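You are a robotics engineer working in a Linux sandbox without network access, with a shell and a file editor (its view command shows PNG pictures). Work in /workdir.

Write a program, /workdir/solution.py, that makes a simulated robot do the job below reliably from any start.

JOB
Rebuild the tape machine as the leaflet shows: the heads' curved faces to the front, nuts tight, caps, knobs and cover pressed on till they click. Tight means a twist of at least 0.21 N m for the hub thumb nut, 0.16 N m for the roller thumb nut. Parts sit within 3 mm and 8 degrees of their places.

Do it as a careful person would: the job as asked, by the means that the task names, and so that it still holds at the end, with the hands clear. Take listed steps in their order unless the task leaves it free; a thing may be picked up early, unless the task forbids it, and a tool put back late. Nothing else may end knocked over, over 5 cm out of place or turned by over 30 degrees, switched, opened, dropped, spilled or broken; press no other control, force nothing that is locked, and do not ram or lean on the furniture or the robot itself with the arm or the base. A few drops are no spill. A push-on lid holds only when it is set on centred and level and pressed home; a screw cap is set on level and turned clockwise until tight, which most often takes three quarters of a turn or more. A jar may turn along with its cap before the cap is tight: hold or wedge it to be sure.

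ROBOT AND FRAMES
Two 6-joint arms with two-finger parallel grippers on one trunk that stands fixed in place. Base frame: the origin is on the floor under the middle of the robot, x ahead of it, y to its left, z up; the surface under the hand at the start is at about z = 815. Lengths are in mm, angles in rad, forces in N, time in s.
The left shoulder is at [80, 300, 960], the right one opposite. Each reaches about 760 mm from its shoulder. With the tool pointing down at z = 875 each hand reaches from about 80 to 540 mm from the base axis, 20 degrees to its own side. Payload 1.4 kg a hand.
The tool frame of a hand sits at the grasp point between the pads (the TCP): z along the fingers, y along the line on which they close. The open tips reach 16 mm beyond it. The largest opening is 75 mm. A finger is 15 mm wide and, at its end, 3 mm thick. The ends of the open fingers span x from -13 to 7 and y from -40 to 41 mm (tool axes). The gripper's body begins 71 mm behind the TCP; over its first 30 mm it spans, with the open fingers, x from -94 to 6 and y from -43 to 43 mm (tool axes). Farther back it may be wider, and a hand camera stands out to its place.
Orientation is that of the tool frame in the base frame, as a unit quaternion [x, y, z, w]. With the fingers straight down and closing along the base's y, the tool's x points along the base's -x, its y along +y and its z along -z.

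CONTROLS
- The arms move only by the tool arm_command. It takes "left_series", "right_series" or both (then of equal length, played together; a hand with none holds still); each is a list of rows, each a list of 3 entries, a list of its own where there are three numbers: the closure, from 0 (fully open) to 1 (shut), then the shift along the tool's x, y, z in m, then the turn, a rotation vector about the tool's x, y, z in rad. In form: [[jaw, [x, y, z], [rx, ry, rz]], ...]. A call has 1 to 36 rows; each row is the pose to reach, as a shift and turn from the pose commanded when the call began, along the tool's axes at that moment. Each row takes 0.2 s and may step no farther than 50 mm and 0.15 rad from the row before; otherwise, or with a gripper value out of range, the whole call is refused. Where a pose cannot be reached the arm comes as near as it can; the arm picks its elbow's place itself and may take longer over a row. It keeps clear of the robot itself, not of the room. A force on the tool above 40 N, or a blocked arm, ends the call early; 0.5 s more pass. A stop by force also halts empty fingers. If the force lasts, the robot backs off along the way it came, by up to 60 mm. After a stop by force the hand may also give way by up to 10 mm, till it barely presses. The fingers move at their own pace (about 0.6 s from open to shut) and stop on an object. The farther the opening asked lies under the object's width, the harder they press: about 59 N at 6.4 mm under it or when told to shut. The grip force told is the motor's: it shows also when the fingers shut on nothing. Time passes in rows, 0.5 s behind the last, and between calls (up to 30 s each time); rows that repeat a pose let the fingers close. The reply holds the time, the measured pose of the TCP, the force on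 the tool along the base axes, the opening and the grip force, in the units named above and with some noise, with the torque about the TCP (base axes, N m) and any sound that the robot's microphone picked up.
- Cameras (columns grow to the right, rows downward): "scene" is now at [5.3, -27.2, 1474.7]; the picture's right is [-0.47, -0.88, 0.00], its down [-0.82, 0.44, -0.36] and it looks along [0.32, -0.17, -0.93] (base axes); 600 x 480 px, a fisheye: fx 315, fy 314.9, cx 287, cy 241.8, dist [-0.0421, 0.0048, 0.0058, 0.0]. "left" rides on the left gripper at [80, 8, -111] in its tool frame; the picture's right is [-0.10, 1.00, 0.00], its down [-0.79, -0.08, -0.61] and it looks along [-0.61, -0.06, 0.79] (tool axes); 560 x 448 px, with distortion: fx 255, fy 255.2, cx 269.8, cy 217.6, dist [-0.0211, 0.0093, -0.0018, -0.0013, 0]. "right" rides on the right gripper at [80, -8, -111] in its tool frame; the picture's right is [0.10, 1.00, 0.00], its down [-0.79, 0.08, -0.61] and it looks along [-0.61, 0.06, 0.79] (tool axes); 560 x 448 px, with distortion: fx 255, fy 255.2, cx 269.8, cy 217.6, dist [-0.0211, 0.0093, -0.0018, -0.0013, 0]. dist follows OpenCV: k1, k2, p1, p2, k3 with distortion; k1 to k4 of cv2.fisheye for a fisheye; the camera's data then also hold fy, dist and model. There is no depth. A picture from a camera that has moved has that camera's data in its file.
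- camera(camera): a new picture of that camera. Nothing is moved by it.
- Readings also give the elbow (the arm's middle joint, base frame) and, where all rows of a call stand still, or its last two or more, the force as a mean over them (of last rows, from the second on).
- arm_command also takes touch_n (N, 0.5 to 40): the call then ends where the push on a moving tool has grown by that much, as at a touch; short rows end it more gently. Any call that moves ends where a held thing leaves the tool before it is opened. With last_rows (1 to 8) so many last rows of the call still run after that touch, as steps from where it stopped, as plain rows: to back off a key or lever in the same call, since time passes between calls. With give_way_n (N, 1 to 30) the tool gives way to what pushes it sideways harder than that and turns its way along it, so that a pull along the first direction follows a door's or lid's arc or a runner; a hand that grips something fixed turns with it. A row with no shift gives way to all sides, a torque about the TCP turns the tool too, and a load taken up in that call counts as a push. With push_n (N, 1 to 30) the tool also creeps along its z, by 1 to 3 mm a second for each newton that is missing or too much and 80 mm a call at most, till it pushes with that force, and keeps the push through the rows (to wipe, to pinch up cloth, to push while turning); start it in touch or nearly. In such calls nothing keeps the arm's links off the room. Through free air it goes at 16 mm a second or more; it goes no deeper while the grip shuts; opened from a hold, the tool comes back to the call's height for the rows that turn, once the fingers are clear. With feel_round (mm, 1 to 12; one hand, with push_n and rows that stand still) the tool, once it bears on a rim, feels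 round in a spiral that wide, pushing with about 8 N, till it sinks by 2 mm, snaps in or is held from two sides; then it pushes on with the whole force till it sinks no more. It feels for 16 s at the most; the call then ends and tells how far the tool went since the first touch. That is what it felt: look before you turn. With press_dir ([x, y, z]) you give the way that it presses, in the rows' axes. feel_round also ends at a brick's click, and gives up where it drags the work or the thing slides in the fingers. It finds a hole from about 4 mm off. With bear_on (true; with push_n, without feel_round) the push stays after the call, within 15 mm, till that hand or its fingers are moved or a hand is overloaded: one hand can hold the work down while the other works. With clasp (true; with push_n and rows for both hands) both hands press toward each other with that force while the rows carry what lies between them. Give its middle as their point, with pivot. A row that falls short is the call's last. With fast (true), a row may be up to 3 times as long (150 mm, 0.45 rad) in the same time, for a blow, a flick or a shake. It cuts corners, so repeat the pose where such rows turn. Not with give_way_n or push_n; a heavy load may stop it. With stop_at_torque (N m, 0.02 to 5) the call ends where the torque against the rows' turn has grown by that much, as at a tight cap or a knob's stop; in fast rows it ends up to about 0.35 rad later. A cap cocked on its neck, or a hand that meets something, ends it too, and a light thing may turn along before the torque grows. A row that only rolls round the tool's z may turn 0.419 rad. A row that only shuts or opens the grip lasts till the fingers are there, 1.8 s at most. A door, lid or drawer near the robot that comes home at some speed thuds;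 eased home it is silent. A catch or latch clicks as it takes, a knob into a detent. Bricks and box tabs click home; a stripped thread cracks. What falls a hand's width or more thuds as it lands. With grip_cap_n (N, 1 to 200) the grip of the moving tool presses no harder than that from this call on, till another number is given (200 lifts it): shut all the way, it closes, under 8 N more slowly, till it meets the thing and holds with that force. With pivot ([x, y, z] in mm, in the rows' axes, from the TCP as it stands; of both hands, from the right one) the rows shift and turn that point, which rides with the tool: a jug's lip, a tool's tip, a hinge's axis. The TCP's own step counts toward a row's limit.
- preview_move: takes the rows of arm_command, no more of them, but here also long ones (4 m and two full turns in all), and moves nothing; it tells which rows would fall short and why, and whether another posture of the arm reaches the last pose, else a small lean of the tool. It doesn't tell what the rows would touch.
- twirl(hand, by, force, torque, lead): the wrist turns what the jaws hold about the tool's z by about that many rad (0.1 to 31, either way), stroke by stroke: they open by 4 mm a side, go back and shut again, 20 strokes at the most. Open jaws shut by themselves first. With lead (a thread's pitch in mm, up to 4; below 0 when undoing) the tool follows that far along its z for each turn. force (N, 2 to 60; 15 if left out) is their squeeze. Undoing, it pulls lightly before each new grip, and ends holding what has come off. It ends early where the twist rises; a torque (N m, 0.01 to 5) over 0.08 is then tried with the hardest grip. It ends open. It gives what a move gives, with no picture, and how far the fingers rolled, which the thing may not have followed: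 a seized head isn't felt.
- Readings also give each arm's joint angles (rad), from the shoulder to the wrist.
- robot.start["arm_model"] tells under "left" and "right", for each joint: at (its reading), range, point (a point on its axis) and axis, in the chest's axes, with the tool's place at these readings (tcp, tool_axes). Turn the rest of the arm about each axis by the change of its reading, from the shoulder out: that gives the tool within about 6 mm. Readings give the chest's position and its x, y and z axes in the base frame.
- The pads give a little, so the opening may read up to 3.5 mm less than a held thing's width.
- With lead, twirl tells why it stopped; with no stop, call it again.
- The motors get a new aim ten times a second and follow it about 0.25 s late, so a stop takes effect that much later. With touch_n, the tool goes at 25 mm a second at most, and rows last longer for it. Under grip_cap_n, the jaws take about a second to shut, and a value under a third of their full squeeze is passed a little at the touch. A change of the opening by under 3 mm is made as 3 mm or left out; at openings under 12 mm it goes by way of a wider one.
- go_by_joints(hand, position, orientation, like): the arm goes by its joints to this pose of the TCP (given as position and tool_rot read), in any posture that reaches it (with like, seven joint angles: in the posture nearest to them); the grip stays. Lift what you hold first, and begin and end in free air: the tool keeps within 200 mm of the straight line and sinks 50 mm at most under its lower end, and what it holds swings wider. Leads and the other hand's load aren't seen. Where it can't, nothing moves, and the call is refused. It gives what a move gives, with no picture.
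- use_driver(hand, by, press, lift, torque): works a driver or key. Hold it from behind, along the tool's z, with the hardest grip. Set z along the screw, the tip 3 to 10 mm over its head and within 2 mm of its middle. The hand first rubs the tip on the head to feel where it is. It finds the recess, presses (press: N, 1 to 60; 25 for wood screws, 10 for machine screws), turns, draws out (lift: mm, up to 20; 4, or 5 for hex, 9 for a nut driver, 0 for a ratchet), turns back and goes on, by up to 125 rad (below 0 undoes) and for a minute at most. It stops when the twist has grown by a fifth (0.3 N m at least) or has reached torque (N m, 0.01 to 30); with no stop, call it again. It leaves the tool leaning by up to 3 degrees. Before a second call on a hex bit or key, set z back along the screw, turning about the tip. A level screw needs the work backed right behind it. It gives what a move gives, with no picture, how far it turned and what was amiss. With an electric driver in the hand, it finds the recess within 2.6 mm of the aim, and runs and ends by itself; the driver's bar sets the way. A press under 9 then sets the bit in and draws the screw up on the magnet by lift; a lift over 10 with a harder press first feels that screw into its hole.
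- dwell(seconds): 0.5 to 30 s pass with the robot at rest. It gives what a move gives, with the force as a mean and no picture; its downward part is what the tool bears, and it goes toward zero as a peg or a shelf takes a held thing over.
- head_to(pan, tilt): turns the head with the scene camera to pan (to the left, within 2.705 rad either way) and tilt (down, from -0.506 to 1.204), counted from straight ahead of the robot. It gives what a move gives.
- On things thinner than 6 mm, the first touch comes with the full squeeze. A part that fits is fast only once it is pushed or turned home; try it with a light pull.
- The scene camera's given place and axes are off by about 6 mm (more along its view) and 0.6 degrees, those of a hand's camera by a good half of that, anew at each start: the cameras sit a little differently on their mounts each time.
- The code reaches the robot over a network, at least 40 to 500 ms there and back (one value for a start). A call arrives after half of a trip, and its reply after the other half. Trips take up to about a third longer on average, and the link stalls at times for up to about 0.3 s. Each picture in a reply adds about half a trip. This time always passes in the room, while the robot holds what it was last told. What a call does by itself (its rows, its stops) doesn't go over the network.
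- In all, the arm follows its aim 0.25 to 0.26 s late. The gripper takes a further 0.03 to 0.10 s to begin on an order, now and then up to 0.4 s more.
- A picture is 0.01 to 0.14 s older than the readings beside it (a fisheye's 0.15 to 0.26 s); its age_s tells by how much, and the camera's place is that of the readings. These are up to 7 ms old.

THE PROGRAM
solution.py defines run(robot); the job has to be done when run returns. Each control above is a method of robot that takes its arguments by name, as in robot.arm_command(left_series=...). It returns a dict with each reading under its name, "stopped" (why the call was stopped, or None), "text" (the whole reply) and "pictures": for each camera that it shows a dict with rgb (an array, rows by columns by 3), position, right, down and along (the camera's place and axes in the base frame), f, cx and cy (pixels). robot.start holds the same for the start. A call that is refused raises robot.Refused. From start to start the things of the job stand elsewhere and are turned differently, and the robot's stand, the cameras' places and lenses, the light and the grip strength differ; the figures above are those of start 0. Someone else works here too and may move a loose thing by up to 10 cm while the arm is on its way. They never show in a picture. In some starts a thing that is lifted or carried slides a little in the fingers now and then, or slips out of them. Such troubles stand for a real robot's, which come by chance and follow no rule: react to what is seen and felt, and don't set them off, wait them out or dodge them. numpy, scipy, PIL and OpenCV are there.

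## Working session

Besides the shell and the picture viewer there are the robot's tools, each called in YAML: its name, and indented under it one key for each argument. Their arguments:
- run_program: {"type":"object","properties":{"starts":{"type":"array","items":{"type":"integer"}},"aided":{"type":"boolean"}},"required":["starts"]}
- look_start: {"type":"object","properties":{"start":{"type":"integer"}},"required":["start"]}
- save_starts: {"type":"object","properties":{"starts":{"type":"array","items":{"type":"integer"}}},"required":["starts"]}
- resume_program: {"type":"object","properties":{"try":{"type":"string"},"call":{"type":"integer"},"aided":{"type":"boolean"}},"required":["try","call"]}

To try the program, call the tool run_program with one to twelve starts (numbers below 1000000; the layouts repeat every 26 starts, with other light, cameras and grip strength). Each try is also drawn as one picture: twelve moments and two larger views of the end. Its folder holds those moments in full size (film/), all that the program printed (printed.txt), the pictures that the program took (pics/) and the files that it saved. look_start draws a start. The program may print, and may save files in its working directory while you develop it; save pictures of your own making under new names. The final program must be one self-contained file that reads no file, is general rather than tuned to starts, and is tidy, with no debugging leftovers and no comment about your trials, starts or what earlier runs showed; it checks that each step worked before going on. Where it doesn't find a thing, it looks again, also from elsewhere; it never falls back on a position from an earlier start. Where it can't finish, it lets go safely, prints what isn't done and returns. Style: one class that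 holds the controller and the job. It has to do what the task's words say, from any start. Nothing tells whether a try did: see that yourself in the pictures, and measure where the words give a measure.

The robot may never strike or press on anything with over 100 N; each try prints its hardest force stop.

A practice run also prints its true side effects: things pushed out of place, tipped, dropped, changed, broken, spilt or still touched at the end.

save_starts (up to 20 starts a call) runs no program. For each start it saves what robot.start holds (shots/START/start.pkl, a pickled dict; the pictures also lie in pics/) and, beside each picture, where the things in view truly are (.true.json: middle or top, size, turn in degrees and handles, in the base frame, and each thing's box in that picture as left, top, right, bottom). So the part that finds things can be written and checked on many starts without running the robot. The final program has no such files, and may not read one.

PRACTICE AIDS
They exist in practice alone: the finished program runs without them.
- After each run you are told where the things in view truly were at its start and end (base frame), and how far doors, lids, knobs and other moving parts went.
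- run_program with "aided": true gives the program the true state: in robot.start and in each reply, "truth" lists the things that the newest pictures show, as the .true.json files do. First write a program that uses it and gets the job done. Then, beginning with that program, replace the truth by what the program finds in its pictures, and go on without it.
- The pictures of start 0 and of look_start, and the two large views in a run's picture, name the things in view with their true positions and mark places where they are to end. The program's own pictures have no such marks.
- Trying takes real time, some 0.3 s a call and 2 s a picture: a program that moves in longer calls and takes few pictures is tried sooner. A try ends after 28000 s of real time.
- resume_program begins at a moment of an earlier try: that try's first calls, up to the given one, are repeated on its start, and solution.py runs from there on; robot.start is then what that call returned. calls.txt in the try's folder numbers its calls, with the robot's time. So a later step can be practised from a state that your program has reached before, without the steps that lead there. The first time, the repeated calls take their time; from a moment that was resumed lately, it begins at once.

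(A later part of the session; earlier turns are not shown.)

```bash
cd /workdir/dev; cat src/60_plan.py src/80_job.py
```

```text
    # ------------------------------------------------------------------------------------------------------ planning

    def solids(self, without=None, fixed=True):
        return self.fixtures * fixed + [solid for part in self.parts if part is not without and part.in_hand is None
                                        for solid in part_solids(part.kind, part.pose)]

    def solids_at_turn(self, part):
        """The solids as they will stand when the leaflet comes to a part."""
        names = list(SEATS)
        turn = names.index(part.kind.name)
        return (self.fixtures + [solid for name in names[:turn] for seat in SEATS[name] for solid in part_solids(KINDS[name], pose(seat))]
                + [solid for other in self.parts if other is not part and other.in_hand is None and names.index(other.kind.name) >= turn
                   for solid in part_solids(other.kind, other.pose)])

    def reaches(self, places):
        """How far places are from each arm's foot, on the level."""
        return np.array([np.linalg.norm((places - carried(arm.base, arm.foot[None]))[:, :2], axis=1) for arm in self.arms.values()])

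    def walls(self):
        return [solid for solid in self.fixtures if solid[7] > TABLE + 30 and solid[4] > 100]

    @staticmethod
    def clearance(arm, angles, opening, solids, load=None, most=12.0):
        """How near the arm, the hand and points that it carries come to any solid.  Fingertips may go nearer to tops."""
        tools = true_tool(arm, angles)
        fingers = FINGER_POINTS[:, :3] + vectors(0, np.multiply.outer(opening, FINGER_POINTS[:, 3] / 2), 0)
        points = carried(tools, fingers) + np.outer(FINGER_POINTS[:, 2] > -1, 3 * UP)
        if load is not None:
            points = np.concatenate([points, carried(tools, load) + 3 * UP], -2)
        joints = carried(arm.base, arm_frames(arm, angles)[1])
        links = np.einsum("lj,njk->nlk", [[0, 1, 0, 0], [0, .6, .4, 0], [0, .3, .7, 0], [0, 0, 1, 0], [0, 0, 0, 1]], joints)
        gaps = distances(np.concatenate([carried(tools, HAND_BALLS[:, :3]), links], -2), solids, most + 45)
        return np.min([distances(points, solids, most).min(-1), (gaps - np.r_[HAND_BALLS[:, 3], [45] * 5]).min(-1),
                       body_room(arm, angles) - 1], 0)

    def rate(self, arm, tools, outs, openings, solids, limits=np.inf):
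        """The cost of having the tool at poses and of leaving them by the ways out; endless where it is over the limits."""
        angles, away = angles_for(arm, tools), angles_for(arm, pose(outs) @ tools)
        room = np.minimum(joint_room(arm, angles), joint_room(arm, away))
        costs = (np.maximum(0.3 - room, 0) / 0.13) ** 2 + 2 * (1 + tools[:, 2, 2]) + 0.15 * angles[:, 5] ** 2
        open_ = np.flatnonzero((room > 0.03) & (costs < limits))
        gaps, openings = np.zeros(len(tools)), np.broadcast_to(openings, len(tools))
        gaps[open_] = 12
        for share in (0.0, 1.0, 0.3, 0.6):
            if len(open_):
                way = angles[open_] + share * (away - angles)[open_]
                gaps[open_] = np.minimum(gaps[open_], self.clearance(arm, way, openings[open_], solids))
                open_ = open_[gaps[open_] > LEAST_GAP]
        return np.where(gaps > LEAST_GAP, costs + (np.maximum(7 - gaps, 0) / 2.2) ** 2, np.inf)

    def picks(self, kind, frame, solids, most=1e3, styles=STYLES):
        """The best grips on a standing part, one for each hand and way of holding it."""
        heading, pitch = (a.ravel() for a in np.meshgrid(HEADINGS, PITCHES))
        sides = np.round(heading / (np.pi / 2), 2) % 4 * bool(kind.box)
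        middle, best = frame[:3, 3] + kind.height / 2 * UP, {}
        for style in styles:
            limit = min([pick.cost + RELAY_COST for pick in best.values()] + [most])
            if style.cost > limit - 3:
                break
            tools, outs, widths, firm = holds(kind, heading, pitch, style)
            openings = widths + style.spare + 3 * (sides % 1 > 0)
            extra = np.where(firm & (openings <= FULL_OPENING), style.cost + 3 * (sides % 1 > 0), np.inf)
            tools_there, outs = frame @ tools, outs @ frame[:3, :3].T
            for arm in self.arms.values():
                blind = ~unblocked(middle, (tools_there @ arm.mount)[:, :3, 3] + outs, self.walls())
                costs = self.rate(arm, tools_there, outs, openings, solids, limit - extra) + extra + 2 * blind
                for i in np.flatnonzero(costs < limit):
                    key = (arm.hand, sides[i], pitch[i], style.lean, style.shift, style.shallow)
                    if key not in best or costs[i] < best[key].cost:
                        best[key] = Record(arm=arm, cost=costs[i], hold=tools[i], out=outs[i], width=widths[i], blind=blind[i],
                                           opening=openings[i], shift=style.shift, square=sides[i] % 1 == 0 and style.lean == 0)
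        return sorted(best.values(), key=lambda pick: pick.cost)

    def best_put(self, arm, hold, width, frames, rise, solids, extra=0.0):
        """Of a part's possible poses, the one that a hand with this hold sets it in best."""
        costs = self.rate(arm, frames @ hold, np.tile(rise * UP, (len(frames), 1)), width + 6, solids) + extra
        return Record(cost=costs.min(), frame=frames[np.argmin(costs)])

    def best_seating(self, arm, hold, width, kind, seat, solids):
        yaws = {"head cover": [0, np.pi]}.get(kind.name, [0] if kind.box else HEADINGS)
        grazing = (max(0.0, pitch_of(hold) - 0.4) / 0.16) ** 2
        return self.best_put(arm, hold, width, seat @ pose(axes=about(2, yaws)), entry_height(seat) + 8, solids, grazing)

    def direct_move(self, picks, kind, seat, solids):
        """The cheapest of the grips that let a part be seated as it is held."""
        best = Record(cost=np.inf, pick=None, direct=True)
        for pick in picks:
            if pick.square and pick.cost < best.cost:
                cost = pick.cost + self.best_seating(pick.arm, pick.hold, pick.width, kind, seat, solids).cost
                if cost < best.cost:
                    best = Record(cost=cost, pick=pick, direct=True)
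        return best

    def free_spots(self, radius, solids, near, panel=True, count=12):
        """The best places on the table, and on the panel, to stand something of a radius on."""
        spots = np.vstack([plan_grid((-240, -440), (160, 441), 20, TABLE).reshape(-1, 3)]
                          + [plan_grid((-100, -170), (105, 171), 10, 0.0).reshape(-1, 3)] * panel)
        room = distances(spots + 2.5 * UP, [solid for solid in solids if solid[7] > 2 or TABLE < solid[7] < 0], 70)
        room = np.minimum(room, np.where(spots[:, 2] == 0, (DECK_HALF - (0, 12) - np.abs(spots[:, :2])).min(1) + 12,
                                         distances(spots + 5 * UP, self.fixtures[:1], 200) - 30)) - min(radius, 30)
        unseen = self.spots[self.sharpness < 0.25]
        room[~self.on_table(spots, 80) | (spots[:, 2] < 0) & (cKDTree(unseen).query(spots)[0] < 40 + radius)] = 0
        reaches = self.reaches(spots)
        costs = (np.maximum((reaches.max(0) if panel else reaches.min(0)) - 440, 0) / 40 + np.maximum(30 - room, 0) / 6
                 + (spots[:, 2] < 0) + np.linalg.norm(spots - near, axis=1) / 300)
        chosen = []
        for i in np.argsort(costs):
            if room[i] > 12 and len(chosen) < count and all(np.linalg.norm(spots[i] - other) > 280 / count ** 0.5 for other in chosen):
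                chosen.append(spots[i])
        return np.reshape(chosen, (-1, 3))

    def waiting_places(self, part, seat, panel=True, raker=None):
        """Poses from which a part is easily taken to its seat, or by a given hand as a rake, and what that costs."""
        kind, solids = part.kind, self.solids(without=part)
        spots = self.free_spots((kind.box or [kind.radius])[0] + 3, solids, seat[:3, 3], panel, 70 if raker else 12)
        frames = pose(spots[:, None], about(2, HEADINGS[::2 if raker else 6] if kind.box else [0.0])).reshape(-1, 4, 4)
        hulls, low = carried(frames, part_hull(kind)), frames[:, 2, 3] < 0
        gaps = [distances(hulls + 2.5 * UP, [solid for solid in solids if solid[7] > level + 2]).min(1) for level in (TABLE, 0)]
        frames = frames[np.where(low, gaps[0] > 8, (gaps[1] > 8) & (np.abs(hulls[..., :2]) < DECK_HALF - (0, 13)).all((1, 2)))]
        if not len(frames):
            raise Trouble(f"there is no room to stand the {kind.name}")
        if raker:
            plain = np.min([self.rake_costs(raker, frames, solids, pitch) for pitch in (0.0, 0.4)], (0, 2))
            return frames, np.minimum(self.rake_costs(raker, frames, solids).min(1), 12 + plain)
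        onward = []
        for frame in frames:
            picks = self.picks(kind, frame, solids, styles=STYLES[:1])
            onward.append(min(self.direct_move(picks, kind, seat, solids).cost, 14 + picks[0].cost if picks else 30) + 0.5 * (frame[2, 3] < 0))
        turns = pose(axes=about(2, (0, 0.26, -0.26) if kind.box else HEADINGS[::2]))
        return (frames[:, None] @ turns).reshape(-1, 4, 4), np.repeat(onward, len(turns))

    def relay_move(self, part, picks, seat, **options):
        """The cheapest of the grips that let a part be stood in a waiting place."""
        best, solids = Record(cost=np.inf, pick=None, direct=False), self.solids(without=part)
        frames, onward = self.waiting_places(part, seat, **options)
        for pick in picks[:20]:
            if pick.cost + onward.min() < best.cost:
                put = self.best_put(pick.arm, pick.hold, pick.width, frames, part.kind.height + 10, solids, onward)
                if pick.cost + put.cost < best.cost:
                    best = Record(cost=pick.cost + put.cost, pick=pick, direct=False, frame=put.frame)
        return best

    def plan_move(self, part, seat):
        """The grip for a part's next move: to its seat, or to a place from which it can be taken there better."""
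        solids = self.solids(without=part)
        picks = self.picks(part.kind, part.pose, solids)
        plan, detour = self.direct_move(picks, part.kind, seat, solids), RELAY_COST * (1 + part.moves)
        if picks and picks[0].cost + detour + 2 < plan.cost:
            relay = self.relay_move(part, picks, seat)
            if relay.cost + detour < plan.cost:
                return relay
        return plan

    @staticmethod
    def climb(arm, path, height, gaps_at):
        """Lengthen a path of joint angles till the tool is at a height, each step as clear of things as can be."""
        for _ in range(50):
            tool = true_tool(arm, path[-1])
            if tool[2, 3] >= height:
                break
            trials = angles_for(arm, pose(CLIMB_STEPS[:, :3]) @ tool @ from_twist(CLIMB_STEPS * (0, 0, 0, 1, 1, 1)))
            scores = (CLIMB_STEPS[:, 2] - 25 * np.abs(CLIMB_STEPS[:, 3:]).sum(1)
                      - 100 * np.maximum(0.1 - joint_room(arm, trials), 0))
            if np.argmax(scores) or gaps_at(trials[:1])[0] < 10:
                scores += 2 * np.minimum(gaps_at(trials), 10)
            path.append(trials[np.argmax(scores)])

    def travel(self, arm, goal):
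        """Take the tool to a pose through free air.  It comes from above, which leaves the joints the same lag each time."""
        solids, opening, load = self.solids(), max(arm.jaw, arm.opening), self.load_points(arm)

        def gaps_at(angles):
            return self.clearance(arm, np.asarray(angles), opening, solids, load, 22)

        up, down, best = [arm_angles(arm, arm.aim)], [angles_for(arm, goal)], (-np.inf, None)
        self.climb(arm, down, goal[2, 3] + 12, gaps_at)
        for height in (-10, 50, 80, 105, 130, 160, 200, 250):
            for way in (up, down):
                self.climb(arm, way, height, gaps_at)
            crossing = np.linspace(up[-1], down[-1], 40)
            places, gaps = true_tool(arm, crossing)[:, :3, 3], gaps_at(crossing)
            wanted = np.min([np.minimum(gaps[end] - 1 + 0.2 * np.linalg.norm((places - places[end])[:, :2], axis=1), 20)
                             for end in (0, -1)], 0)
            score = min((gaps - wanted).min(), 0) + 100 * min(gaps.min() - min(gaps[0], gaps[-1], 3), 0)
            if score > best[0]:
                best = (score, np.vstack([up, crossing, down[::-1]]))
            if score == 0:
                break
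        path = best[1]
        gaps = gaps_at(path)
        if gaps.min() < min(gaps[0], gaps[-1], 1.5) - 1.5:
            raise Trouble("there is no free way for the hand")
        arm.offset, arm.fell_short = np.eye(4), False
        self.follow(arm, path, np.clip(2.2 * gaps, 10, 45))
        if arm.fell_short or np.linalg.norm((arm.aim - arm.reading)[:3, 3]) > 12:
            arm.aim = arm.told = arm.reading
            self.move_straight(arm, goal, 12)

    def use(self, arm):
        self.working = arm
        for other in self.arms.values():
            if other is not arm:
                self.park(other)

    def park(self, arm):
        goal = self.parking_angles(arm)
        if np.abs(arm.angles - goal).max() > 0.1:
            self.travel(arm, true_tool(arm, goal))

    # -------------------------------------------------------------------------------------------------------- the job

    def get_ready(self):
        """Find the machine and the parts, and let each arm learn its errors from pictures of the deck."""
        for arm in self.arms.values():
            self.follow(arm, np.linspace(arm.angles, self.parking_angles(arm), 25)[1:])
        self.find_deck()
        self.survey_with_head()
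        for arm in self.arms.values():
            self.use(arm)
            foot = carried(arm.base, arm.foot[None])[0] * (1, 1, 0)
            distance, bearing = np.linalg.norm(foot), np.arctan2(-foot[1], -foot[0])
            for out, height, turn, pitch in ((480, 150, 0, 0.3), (440, 120, -0.7, 0.1), (400, 120, 0.7, -0.1)):
                place = foot * (1 - min(out, distance + (out - 480) * 0.75) / distance) + height * UP
                tools = pose(place, tool_axes(bearing + turn * arm.side, pitch + np.arange(10) * 0.06))
                self.travel(arm, tools[np.argmax(joint_room(arm, angles_for(arm, tools)) > 0.03)])
                self.observe(self.look(arm))
            if len(arm.sightings) < 2:
                raise Trouble(f"the {arm.hand} hand's camera does not see the deck")

    def choose(self, kind, seats):
        """The part and the seat to go on with.  Where no such part is known, look for one."""
        if not self.loose_parts(kind):
            self.take_stock(kind)

        def cost(part, seat):
            if part.seat is not None:
                return -np.inf if part.seat is seat else np.inf
            side = seat[1, 3] - np.mean([other[1, 3] for other in seats])
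            return (-side * part.pose[1, 3] / 100 + 100 * part.moves - 300 * min(part.sharpness, 0.3)
                    + 150 * (self.working.side * carried(self.deck, part.pose[None, :3, 3])[0, 1] < 0))

        return min(((part, seat) for part in self.loose_parts(kind) for seat in seats), key=lambda pair: cost(*pair))

    def advance(self, part, seat):
        """Take a part one move nearer to being fitted."""
        kind, off = part.kind, (part.pose - seat)[:3, 3]
        on_post = part.seat is seat and np.hypot(*off[:2]) < 1.5 and off[2] < (2.8 if kind is COVER else entry_height(seat) - 1)
        if on_post and kind.fit == "screw":
            part.seated = self.tighten(part)
            return
        if on_post and kind.fit == "click" and part.failures < 3:
            part.failures += 1
            part.seated = self.press_home(part)
            return
        plan = self.plan_move(part, seat)
        say('==',kind.name,self.robot.t,len(self.robot.log),part.pose[:2,3].round(),plan.direct,plan.pick and (plan.pick.arm.hand,round(plan.pick.cost,1),round(plan.cost,1),'pitch',pitch_of(plan.pick.hold).round(1),'blind'*bool(plan.pick.blind))) #DBG
        if plan.pick is None:
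            part.moves += 1
            self.observe(self.look_at(part))
            raise Trouble(f"no hand can take hold of the {kind.name}")
        if not self.approach(part, plan.pick):
            say('  changed',part.kind.name,part.pose[:2,3].round()) #DBG
            return
        self.pick_up(part, plan.pick)
        if plan.direct:
            self.set_on_post(plan.pick.arm, seat)
            part.failures = 0
            part.seated = self.sits_home(plan.pick.arm, part) and (kind.fit == "loose" or kind.fit == "click" and self.clicked)
        else:
            self.put_down(plan.pick.arm, plan.frame)

    def free_hand(self, arm, keep, **options):
        """Stand a part that is still held in a safe place, unless it is of the kind to keep, and let go of anything else."""
        part = arm.load
        self.send(arm, arm.aim[None], may_stop=True)
        if part and arm.opening < 5:
            arm.load = None
            self.forget(part, part.pose, self.tool(arm))
        elif part and part.kind is not keep:
            for seat in pose(SEATS[part.kind.name]):
                above = (self.held_pose(arm) - seat)[:3, 3]
                if np.hypot(*above[:2]) < 15 and above[2] < entry_height(seat) + 5:
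                    self.move_straight(arm, raised(self.relaxed(arm), entry_height(seat) + 20 - above[2]), 12)
            self.stow(arm, **options)
        elif not part and arm.jaw == 0 and arm.opening > 5:
            self.set_jaw(arm, arm.opening + 9, wait=False)
            self.move_straight(arm, raised(self.aimed(arm), 25), 15)

    def recover(self, trouble, keep=None, **options):
        """Get ready to go on after a mishap."""
        if trouble:
            print(f"Trying again: {trouble}.")
        for arm in self.arms.values():
            for _ in range(3):
                with suppress(Trouble):
                    self.free_hand(arm, keep, **options)
                    break

    def fit_all(self, kind, seats):
        """Fit the parts of one kind, trying again after each mishap."""
        for _ in range(20 * len(seats)):
            part, seat = self.choose(kind, seats)
            try:
                self.advance(part, seat)
            except Trouble as trouble:
                say('  TROUBLE',self.robot.t,trouble) #DBG
                self.recover(trouble)
            if part.seated:
                seats = [other for other in seats if other is not seat]
            if not seats:
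                return
        raise Trouble(f"a {kind.name} could not be fitted")

    def run(self):
        steps = list(LEAFLET_STEPS)
        try:
            self.get_ready()
            self.clear_awkward_parts()
            while steps:
                name, places, height = steps[0]
                self.fit_all(KINDS[name], [pose((*place, height)) for place in places])
                steps.pop(0)
            print("The tape machine is rebuilt.")
        except Trouble as trouble:
            print(f"Stopped: {trouble}.  Not done: {', '.join(name for name, _, _ in steps)}.")
        for arm in self.arms.values():
            with suppress(Trouble):
                self.park(arm)


def run(robot):
    TapeMachineJob(robot).run()
```

```bash
cd /workdir/dev; cat src/70_act.py
```

```text
    # ------------------------------------------------------------------------------------------------------ measuring

    def fit_standing(self, view, part, frame, spreads, kind=None):
        """Fit a part that stands near a pose to a picture, with these doubts about its x, y, z and yaw."""
        kind = kind or part.kind
        edges = part_edges(kind, (inverse(frame) @ view.pose)[:3, 3])
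        edges = edges[unblocked(carried(frame, edges[:, :3]), view.pose[:3, 3], self.solids(without=part), slack=6)]

        def frame_for(values):
            return pose(values[..., :3]) @ frame @ pose(axes=about(2, values[..., 3]))

        fit = fit_edges(view, lambda eye: edges, lambda values: swollen(frame_for(values), kind, values[..., 4]),
                        np.diag([*spreads[:3], spreads[3] if kind.box else 1e-3, SIZE_DOUBT]) ** 2,
                        reaches=(10, 7, 5, 3, 2, 2)[2 * (max(spreads) < 2.5):])
        fit.pose = frame_for(fit.values)
        fit.merit = merit(view, kind, fit)
        return fit

    def measure(self, view, part, spread):
        """Correct a standing part's place, and the hand's height, by a picture.  Returns whether that shows it."""
        spreads = (spread, spread, np.clip(view.doubt[2], 0.4, 3.0), 0.15)
        turns = np.arange(12 if part.kind.box and spread > 3 else 1) * np.pi / 6
        fit = max((self.fit_standing(view, part, part.pose @ pose(axes=about(2, turn)), spreads) for turn in turns),
                  key=lambda fit: fit.merit)
        say('  measure',view.call,view.located,view.doubt.round(1),fit.values.round(1),fit.hits,fit.seen) #DBG
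        if fit.share < 0.55 or fit.hits < 25:
            return False
        level = pose(-fit.values[2] * UP)
        part.pose, view.arm.offset = level @ fit.pose, level @ view.arm.offset
        return True

    def sits_home(self, arm, part):
        """Look how a part stands on its post, and return whether that is as it should."""
        kind, seat = part.kind, part.seat
        yaws = np.arange(4) * np.pi / 2 if kind.name in HEAD_HUES else [0.0]
        starts = seat @ pose(np.outer(np.arange(0, entry_height(seat) + 3, 3), UP)[:, None], about(2, yaws)).reshape(-1, 4, 4)
        for attempt in range(3):
            view = self.look_at(part, arm) if attempt else self.look(arm)
            fit, askew = (max((self.fit_standing(view, part, start, spreads) for start in starts), key=lambda fit: fit.merit)
                          for spreads in ((0.5, 0.5, 2, 0.03), (4, 4, 2, 0.12)))
            height = (fit.pose - seat)[2, 3]
            say('  height',view.call,view.located,height.round(1),'felt',(part.pose-seat)[2,3].round(1),fit.values[:2].round(1),heading_of(fit.pose).round(2),fit.hits,fit.seen,'askew',(askew.pose-seat)[:3,3].round(1),askew.hits,askew.seen,self.check(part)) #DBG
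            if fit.share > max(0.55, askew.share - 0.2) and fit.hits >= 25:
                part.pose = pose((*seat[:2, 3], fit.pose[2, 3]), fit.pose[:3, :3])
                return height < {"loose": 4.5, "click": 2.8 if kind.box else 3.5, "screw": 2.5}[kind.fit] and abs(heading_of(fit.pose)) < 0.5
            if attempt and view.located and askew.share > 0.65 and askew.hits >= 25:
                part.pose = askew.pose
                return False
        self.forget(part)
        raise Trouble(f"the {kind.name} is not seen on its post")

    def measure_held(self, view, part):
        """Fit a held part's pose in the hand to a picture.  It sits as it was gripped, unless that fits clearly worse."""
        kind, frame = part.kind, view.tool @ part.in_hand
        ahead = unit(np.cross(view.tool[:3, 1], frame[:3, 2]))
        middle = pose(carried(view.tool, PAD[None])[0], np.c_[ahead, np.cross(frame[:3, 2], ahead), frame[:3, 2]])

        def fitted(spreads, start=None, turn=0.0):
            def frame_for(values):
                return middle @ from_twist(values[..., :6]) @ inverse(middle) @ frame @ pose(axes=about(2, turn))

            fit = fit_edges(view, lambda eye: part_edges(kind, eye), lambda values: swollen(frame_for(values), kind, values[..., 6]),
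                            np.diag([*spreads, 0.03 if kind.box else 1e-3, SIZE_DOUBT]) ** 2, start, 0 * view.hidden, (6, 4, 3, 2, 2))
            fit.pose, fit.turn = frame_for(fit.values), turn
            return fit

        fit = max((fitted((1.5, 1.0, 1.2, 0.008, 0.01), turn=turn) for turn in np.arange(4 if kind.name in HEAD_HUES else 1) * np.pi / 2),
                  key=lambda fit: merit(view, kind, fit) * (0.7 if fit.turn else 1))
        if fit.share < 0.85 or np.linalg.norm(fit.values[:3]) > 2.5:
            slid = max((fitted((4.0, 1.0, 6.0, 0.008, 0.01), (x, 0, z, 0, 0, 0, 0), fit.turn)
                        for x in (0, -5, 5, -10, 10) for z in (0, -6, -12)), key=lambda fit: fit.hits)
            if slid.hits > fit.hits + 0.05 * fit.seen or slid.hits > 0.95 * fit.hits and slid.values[2] < -3:
                fit = slid
        if fit.share < 0.7:
            tipped = max((fitted((3.0, 1.0, 4.0, 0.015, 0.3), (0, 0, z, 0, tilt, 0, 0), fit.turn)
                          for z in (0, -6) for tilt in np.array([0, 1, -1, 2, -2, 3, -3, 4, -4]) * 0.09), key=lambda fit: fit.hits)
            if tipped.share > fit.share + 0.12:
                fit = tipped
        say('  held',view.call,view.located,fit.values[:3].round(1),(fit.values[3:]*100).round(1),fit.hits,fit.seen,'TURNED'*bool(fit.turn)) #DBG
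        if fit.share > 0.5:
            part.in_hand = inverse(view.tool) @ fit.pose
        return fit.share

    # ------------------------------------------------------------------------------------------------ moving one part

    def approach(self, part, pick):
        """Bring the open hand over a part and look at it.  Returns whether the grip that was planned still suits it."""
        arm, kind, planned = pick.arm, part.kind, part.pose

        def shows(view):
            coloured = part.pose[2, 3] < TABLE + 30 and part in self.observe(view)
            return part in self.parts and (self.measure(view, part, 4.0) or coloured)

        def inspect():
            for _ in range(2):
                if part in self.parts and shows(self.look_at(part, arm)):
                    return True
            self.forget(part)
            return False

        def unchanged():
            if kind is COVER and abs(heading_of(inverse(planned) @ part.pose)) > np.pi / 2:
                part.pose = part.pose @ pose(axes=about(2, np.pi))
            change = to_twist(inverse(planned) @ part.pose)
            return part.kind is kind and np.linalg.norm(change[:3]) < 18 and abs(change[5]) < 0.3

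        self.use(arm)
        if pick.blind and not (inspect() and unchanged()):
            return False
        arm.jaw = pick.opening
        self.travel(arm, pose(pick.out + 5 * UP) @ part.pose @ pick.hold)
        if not shows(self.look(arm)) and not pick.blind:
            if not (inspect() and unchanged()):
                return False
            arm.jaw = pick.opening
            self.travel(arm, pose(pick.out + 5 * UP) @ part.pose @ pick.hold)
            self.look(arm)
        if not (part in self.parts and unchanged()):
            return False
        way = angles_for(arm, pose(np.outer((0, 0.3, 0.6, 1), pick.out)) @ part.pose @ pick.hold)
        pick.gap = self.clearance(arm, way, pick.opening, self.solids(without=part)).min()
        return pick.gap > -part.moves and joint_room(arm, way).min() > 0

    def pick_up(self, part, pick):
        """Grip a part that the hand stands over, and begin to lift it."""
        arm, kind = pick.arm, part.kind
        room = min(pick.gap, (pick.opening - pick.width) / 2)
        self.settle(arm, pose(pick.out) @ part.pose @ pick.hold, np.clip(room - 3, 1.2, 3.0))
        self.shift(arm, part.pose @ pick.hold)
        self.measure(self.look(arm), part, 2.0)
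        goal = part.pose @ pick.hold
        say('  down',(goal - self.tool(arm))[:3, 3]) #DBG
        if 7 < self.distance_to(arm, goal) < 14:
            self.shift(arm, goal)
        if self.distance_to(arm, goal) > 7:
            self.move_straight(arm, pose(pick.out) @ self.relaxed(arm), 15)
            raise Trouble(f"the fingers did not come down round the {kind.name}")
        if self.distance_to(arm, goal) > 1.5:
            self.shift(arm, goal, wait=False)
        self.set_jaw(arm, 0)
        say('  grip',arm.opening,round(pick.width,1),(goal - self.tool(arm))[:3, 3]) #DBG
        if not (-4.5 - 4 * abs(pick.shift) < arm.opening - pick.width < 2.5 or not pick.square and arm.opening > 10):
            self.set_jaw(arm, pick.opening, wait=False)
            self.move_straight(arm, pose(pick.out) @ self.aimed(arm), 15)
            self.forget(part)
            raise Trouble(f"what the fingers met is not as wide as the {kind.name}")
        part.in_hand, arm.load, arm.width = inverse(self.tool(arm)) @ part.pose, part, pick.width
        part.in_hand[1, 3] = inverse(pick.hold)[1, 3]
        way = angles_for(arm, pose(np.outer((0.3, 0.6, 1), pick.out)) @ goal)
        if part.seat is not None:
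            self.move_straight(arm, raised(self.aimed(arm), entry_height(part.seat) + 14 - (part.pose - part.seat)[2, 3]), 15, wait=False)
        elif self.clearance(arm, way, arm.opening, self.solids(), self.load_points(arm)).min() > 1:
            self.move_straight(arm, pose(pick.out) @ self.aimed(arm), 15, wait=False)
        part.seat = None

    def let_go(self, arm, part, frame):
        """Take the strain off the arm, open the fingers and draw them away upward."""
        self.move_straight(arm, raised(self.relaxed(arm), -1.0), 15, wait=False)
        self.set_jaw(arm, arm.opening + 9, wait=False)
        part.in_hand, part.pose, arm.load = None, frame, None
        self.move_straight(arm, raised(self.aimed(arm), part.kind.height + 5), 15)

    def put_down(self, arm, frame):
        """Stand the held part on the table or the panel."""
        part = arm.load
        self.travel(arm, raised(frame @ inverse(part.in_hand), 16))
        self.measure_held(self.look(arm), part)
        frame = frame @ pose(axes=about(2, np.round(heading_of(inverse(frame) @ self.held_pose(arm)) / (np.pi / 2)) * np.pi / 2))
        self.shift(arm, raised(frame, -5) @ inverse(part.in_hand), 6)
        self.let_go(arm, part, pose((*self.held_pose(arm)[:2, 3], frame[2, 3]), frame[:3, :3]))
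        part.moves, part.sharpness = part.moves + 1, 0.5

    # ------------------------------------------------------------------------------------------------ fitting one part

    def carrying(self, arm, seat, spot, heights):
        """Joint angles that bring the held part's foot to heights over a spot of its seat."""
        return angles_for(arm, arm.bias @ pose(vectors(*spot, heights)) @ seat @ inverse(arm.load.in_hand))

    def peck(self, arm, seat, touches, spot, level, lift):
        """Lift the held part, set it down on a spot of a level, and add to the touches where its foot has come to rest.

        Each joint comes from the same side every time, so that its friction leaves much the same lag, which is
        allowed for from then on.
        """
        path = self.carrying(arm, seat, spot, level + np.r_[lift, np.linspace(lift / 2, -PECK_DEPTH, 5)])
        path[0] -= 0.0015 * lift * np.where(path[-1] < path[0] - 0.002, -1, 1)
        clear = max(0, level + lift / 2 - (inverse(arm.bias) @ self.aimed(arm) @ arm.load.in_hand - seat)[2, 3])
        self.follow(arm, np.array([angles_for(arm, raised(self.aimed(arm), clear)), path[0]]), 25, path[1:])
        landed = (self.held_pose(arm) - seat)[:3, 3]
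        arm.bias = pose((*np.clip(spot - landed[:2], -3.5, 3.5) / (1.2 + len(touches) ** 0.7), 0)) @ arm.bias
        touches.append(landed)
        say('  peck',np.array(spot),landed,round(level,1),arm.force[2]) #DBG

    def seek_hole(self, arm, seat, touches, middle, doubt, lift, tries):
        """Peck at the likeliest spots till the held part sinks in.  Each touch on top rules out the spot where it was."""
        offsets = SEARCH_SPOTS - middle
        for _ in range(tries):
            chances = (1 + np.einsum("xyi,ij,xyj->xy", offsets, np.linalg.inv(doubt), offsets) / 4) ** -3
            top = top_level(touches)
            for touch in touches:
                near = np.exp(-(np.linalg.norm(SEARCH_SPOTS - touch[:2], axis=2) / 1.2) ** 4)
                chances *= 0.02 + near if touch[2] < top - SUNK_IN else 1 - 0.9 * near
            self.peck(arm, seat, touches, SEARCH_SPOTS.reshape(-1, 2)[np.argmax(gaussian_filter(chances, 3.5))], top, lift)
            if touches[-1][2] < top - SUNK_IN:
                return True
        return False

    def thread_on(self, arm, seat, attempt):
        """Feel for the post with the held part, and return whether it has gone on.

        The first touch is made beside the post's middle, to feel its height.  The camera judges distance worst: what
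        the height was out by moves the guess along its line of sight, and the doubt is longest along that line.
        """
        part, entry, touches, error = arm.load, entry_height(seat), [], 0.0
        view = self.look(arm)
        if self.measure_held(view, part) < 0.45 or np.linalg.norm(to_twist(inverse(seat) @ self.held_pose(arm))[3:]) > 0.6:
            raise Trouble(f"the {part.kind.name} does not sit well in the fingers")
        sight = unit((view.tool @ part.in_hand - view.pose)[:3, 3])
        self.note_bias(arm)
        self.peck(arm, seat, touches, 6 * (np.array([1, 0]) if part.kind.box else (-1) ** attempt * unit(view.tool[:2, 1])), entry, 9)
        if touches[0][2] > entry - 6.5:
            middle = sight[:2] * (0.25 + 0.49 * (entry - touches[0][2])) / max(np.hypot(*sight[:2]), 0.5)
            doubt = (0.8 ** 2 * np.eye(2) + 0.7 ** 2 * np.outer(sight[:2], sight[:2])) * (1 + attempt)
            if not self.seek_hole(arm, seat, touches, middle, doubt, 9, 11):
                return False
            error = top_level(touches) - entry
            say('  IN',part.kind.name,len(touches),'sight',sight,'across',unit(view.tool[:2,1]),'middle',middle,'landed',touches[-1],'top',round(error,2)) #DBG
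        elif np.hypot(*touches[0][:2]) > 3.5:
            return False
        correction = pose((*-touches[-1][:2] * (part.kind is not COVER), -error))
        part.in_hand = inverse(self.tool(arm)) @ correction @ self.held_pose(arm)
        return True

    def slide_down(self, arm, seat):
        """Take the held part down its post; where it catches on a shoulder, feel for the way over that.

        Returns the height that it has got to.
        """
        landed = (self.held_pose(arm) - seat)[:3, 3] * UP
        for _ in range(5):
            aim = max(landed[2] - 26, -8)
            self.follow(arm, self.carrying(arm, seat, landed[:2] / 2, np.array([aim])), 6)
            landed = (self.held_pose(arm) - seat)[:3, 3]
            say('  home',landed,arm.force) #DBG
            if landed[2] > max(aim + 7, 3.3 if arm.load.kind is COVER else 11):
                touches = [landed]
                found = self.seek_hole(arm, seat, touches, np.zeros(2), np.eye(2), 3, 6)
                landed = touches[-1]
                if not found:
                    break
            elif aim < -4:
                break
        return landed[2]

    def set_on_post(self, arm, seat):
        """Carry the held part to its seat and leave it there, as far down as it goes.  Caps and knobs are pressed on."""
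        part, kind, entry = arm.load, arm.load.kind, entry_height(seat)
        frame = self.best_seating(arm, inverse(part.in_hand), arm.width, kind, seat, self.solids()).frame
        self.clicked = False
        for attempt in range(3):
            self.travel(arm, raised(frame @ inverse(part.in_hand), entry + 12))
            if self.thread_on(arm, frame, attempt) and (kind.fit == "screw" or self.slide_down(arm, frame) < entry - 5):
                break
            self.move_straight(arm, raised(self.relaxed(arm), entry + 22 - (self.held_pose(arm) - seat)[2, 3]), 15, wait=False)
        else:
            raise Trouble(f"the {kind.name} did not go onto its post")
        part.seat, frame = seat, raised(frame, (self.held_pose(arm) - seat)[2, 3])
        if kind.fit == "click" and not kind.box:
            self.bear_down(arm, frame[:3, 3] + kind.height / 2 * UP, np.inf)
        self.let_go(arm, part, frame)

    def turning_arc(self, kind, seat):
        """The hand that can turn a nut farthest in one stroke, and its tool's poses along that stroke."""
        headings, solids, best = -np.arange(0, 4 * np.pi, ARC_STEP), self.solids(), (-np.inf, None, None)
        solids = [solid for solid in solids if np.hypot(*(solid[:2] - seat[:2, 3])) > 3 or solid[7] < seat[2, 3] + 1]
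        for arm in self.arms.values():
            for pitch in PITCHES[3:]:
                tools = seat @ holds(kind, headings, pitch, STYLES[0])[0]
                angles = angles_for(arm, tools)
                free = (joint_room(arm, angles) > 0.12) & (joint_room(arm, angles_for(arm, raised(tools, 35))) > 0.03)
                if free.any():
                    free[free] = self.clearance(arm, angles[free], kind.grip + 12, solids) > 2
                ends = np.flatnonzero(np.diff(np.r_[False, free, False])).reshape(-1, 2)
                for first, last in ends:
                    score = min((last - first) * ARC_STEP, 2.7) * (1 - 0.3 * abs(pitch)) * (1 + 0.15 * (arm is self.working))
                    spare = max(0, (last - first - 54) // 2)
                    if score > best[0]:
                        best = (score, arm, tools[first + spare:last - spare])
        if best[0] < 0.2:
            raise Trouble("no hand can turn the nut")
        return best[1:]

    def twist_felt(self, arm, seat):
        """The torque on the hand about an upright axis."""
        lever = self.deck[:3, :3] @ (self.tool(arm) - seat)[:3, 3] / 1000
        return (arm.moment + np.cross(lever, arm.force))[2]

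    def tighten(self, part):
        """Turn a nut clockwise, stroke by stroke, and return whether it has come tight.

        The strokes are brisk while the nut stands high, then watchful, and once the twist rises they are cut into
        small steps till it is well over the mark.
        """
        kind, seat = part.kind, part.seat
        arm, arc = self.turning_arc(kind, seat)
        height, at, lead = (part.pose - seat)[2, 3], len(arc) // 2, ARC_STEP * kind.pitch / (2 * np.pi)
        say('  arc',arm.hand,len(arc)*ARC_STEP,np.arccos(-arc[0,2,2]).round(2),height.round(1)) #DBG
        self.use(arm)
        arm.jaw = kind.grip + 12
        self.travel(arm, raised(arc[at], height + 18))
        self.look(arm)
        self.settle(arm, raised(arc[at], height + 16), 1.5)
        self.shift(arm, raised(arc[at], height), wait=False)
        arc = inverse(arm.offset) @ arc
        self.set_jaw(arm, 0)
        free, wary, firm, turned = [0.06], 0, 0, 0.0
        while firm < 8 and turned < 70 and abs(arm.opening - kind.grip + 1) < 4:
            brisk = not wary and height - len(arc) * lead > 1.2
            if at == len(arc) - 1:
                at = 0
                self.set_jaw(arm, kind.grip + 12, wait=False)
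                self.follow(arm, angles_for(arm, raised(arc[::-1], height)), 56, wait=False, fast=True)
                self.set_jaw(arm, 0, wait=not brisk, fast=True)
            last = min(at + 2, len(arc) - 1) if wary else len(arc) - 1
            path = angles_for(arm, raised(arc[at + 1:last + 1], height - (3 if turned < 4 else 1)))
            if brisk:
                self.follow(arm, path, 56, fast=True)
            elif wary:
                self.follow(arm, path, 28)
            elif self.follow(arm, path, 28, may_stop=True, stop_at_torque=0.35):
                wary, last = 4, at + np.argmin(np.abs(wrap(heading_of(arc[at:]) - heading_of(true_tool(arm, arm.angles)))))
            twist = self.twist_felt(arm, seat) - np.median(free)
            if not wary:
                free.append(twist + np.median(free))
            wary = 4 if twist > 0.17 else max(wary - 1, 0)
            firm = firm + (4 if twist > 0.42 else 1) if twist > 1.5 * kind.torque else 0
            turned, height, at = turned + (last - at) * ARC_STEP, max(0, height - (last - at) * lead), last
            part.pose = raised(seat, height)
            say('  turn',round(turned,1),'h',round(height,1),'twist',twist.round(2),np.median(free).round(2),(self.tool(arm)-arm.offset@arc[at])[:3,3].round(1),arm.opening,wary) #DBG
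        self.let_go(arm, part, part.pose)
        return self.sits_home(arm, part) and firm >= 8

    @staticmethod
    def bearing(arm, angles, point):
        """How far beyond these angles the joints must be told to go for the tool to bear down on a point with 1 N."""
        tools = true_tool(arm, angles + np.vstack([np.zeros(6), 1e-5 * np.eye(6)]))
        moves = carried(tools[1:] @ inverse(tools[0]), point[None])[:, 0] - point
        return -moves[:, 2] / 1e-5 / 1000 / JOINT_STIFFNESS

    def bear_down(self, arm, point, leeway):
        """Press down on a point, harder and harder, till it clicks or the tool has slid by the leeway; then ease off."""
        angles, start, last = arm_angles(arm, arm.aim), self.aimed(arm), 0
        push = self.bearing(arm, angles, point)
        for force in (13, 20, 26, 31, 36, 41, 46):
            stopped = self.follow(arm, angles + np.outer(np.linspace(last, force, 5)[1:], push), 10, may_stop=True)
            last, slid = force, np.linalg.norm((self.tool(arm) - inverse(arm.bias) @ start)[:2, 3])
            say('  push',force,(self.tool(arm)-inverse(arm.bias)@start)[:3,3].round(1),arm.force,stopped,self.clicked) #DBG
            if self.clicked or stopped or slid > leeway:
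                break
        self.follow(arm, np.linspace(arm_angles(arm, arm.aim), arm.angles, 8)[1:], 25)

    def press_home(self, part):
        """Press on a part's top with the shut fingers, and return whether it has clicked."""
        top, solids = part.pose[:3, 3] + part.kind.height * UP, self.solids(without=part)
        heading, pitch = (a.ravel() for a in np.meshgrid(HEADINGS, np.arange(-3, 8) / 10))
        corners = vectors(np.interp(pitch, (-0.1, 0.1), (-5, 5.5)), 0, FINGER_TIP)
        tools = pose(top, tool_axes(heading, pitch)) @ pose(-corners)
        options = []
        for arm in self.arms.values():
            costs = self.rate(arm, tools, np.tile(15 * UP, (len(tools), 1)), 0, solids) + 2 * (arm is not self.working)
            for i in np.argsort(costs)[:60]:
                angles = angles_for(arm, tools[i])
                pressing = angles + 38 * self.bearing(arm, angles, top)
                options.append((costs[i] + max(3 - min(joint_room(arm, pressing) * 100, body_room(arm, pressing)), 0), arm, tools[i]))
        cost, arm, tool = min(options, key=lambda option: option[0])
        self.use(arm)
        arm.jaw = 0
        self.travel(arm, raised(tool, 12))
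        self.look(arm)
        self.settle(arm, raised(tool, 10), 1.5)
        self.shift(arm, tool, wait=False)
        self.bear_down(arm, top, (part.kind.box or [part.kind.radius])[0] - 3)
        self.move_straight(arm, raised(self.relaxed(arm), 30), 15)
        return self.sits_home(arm, part) and self.clicked
```

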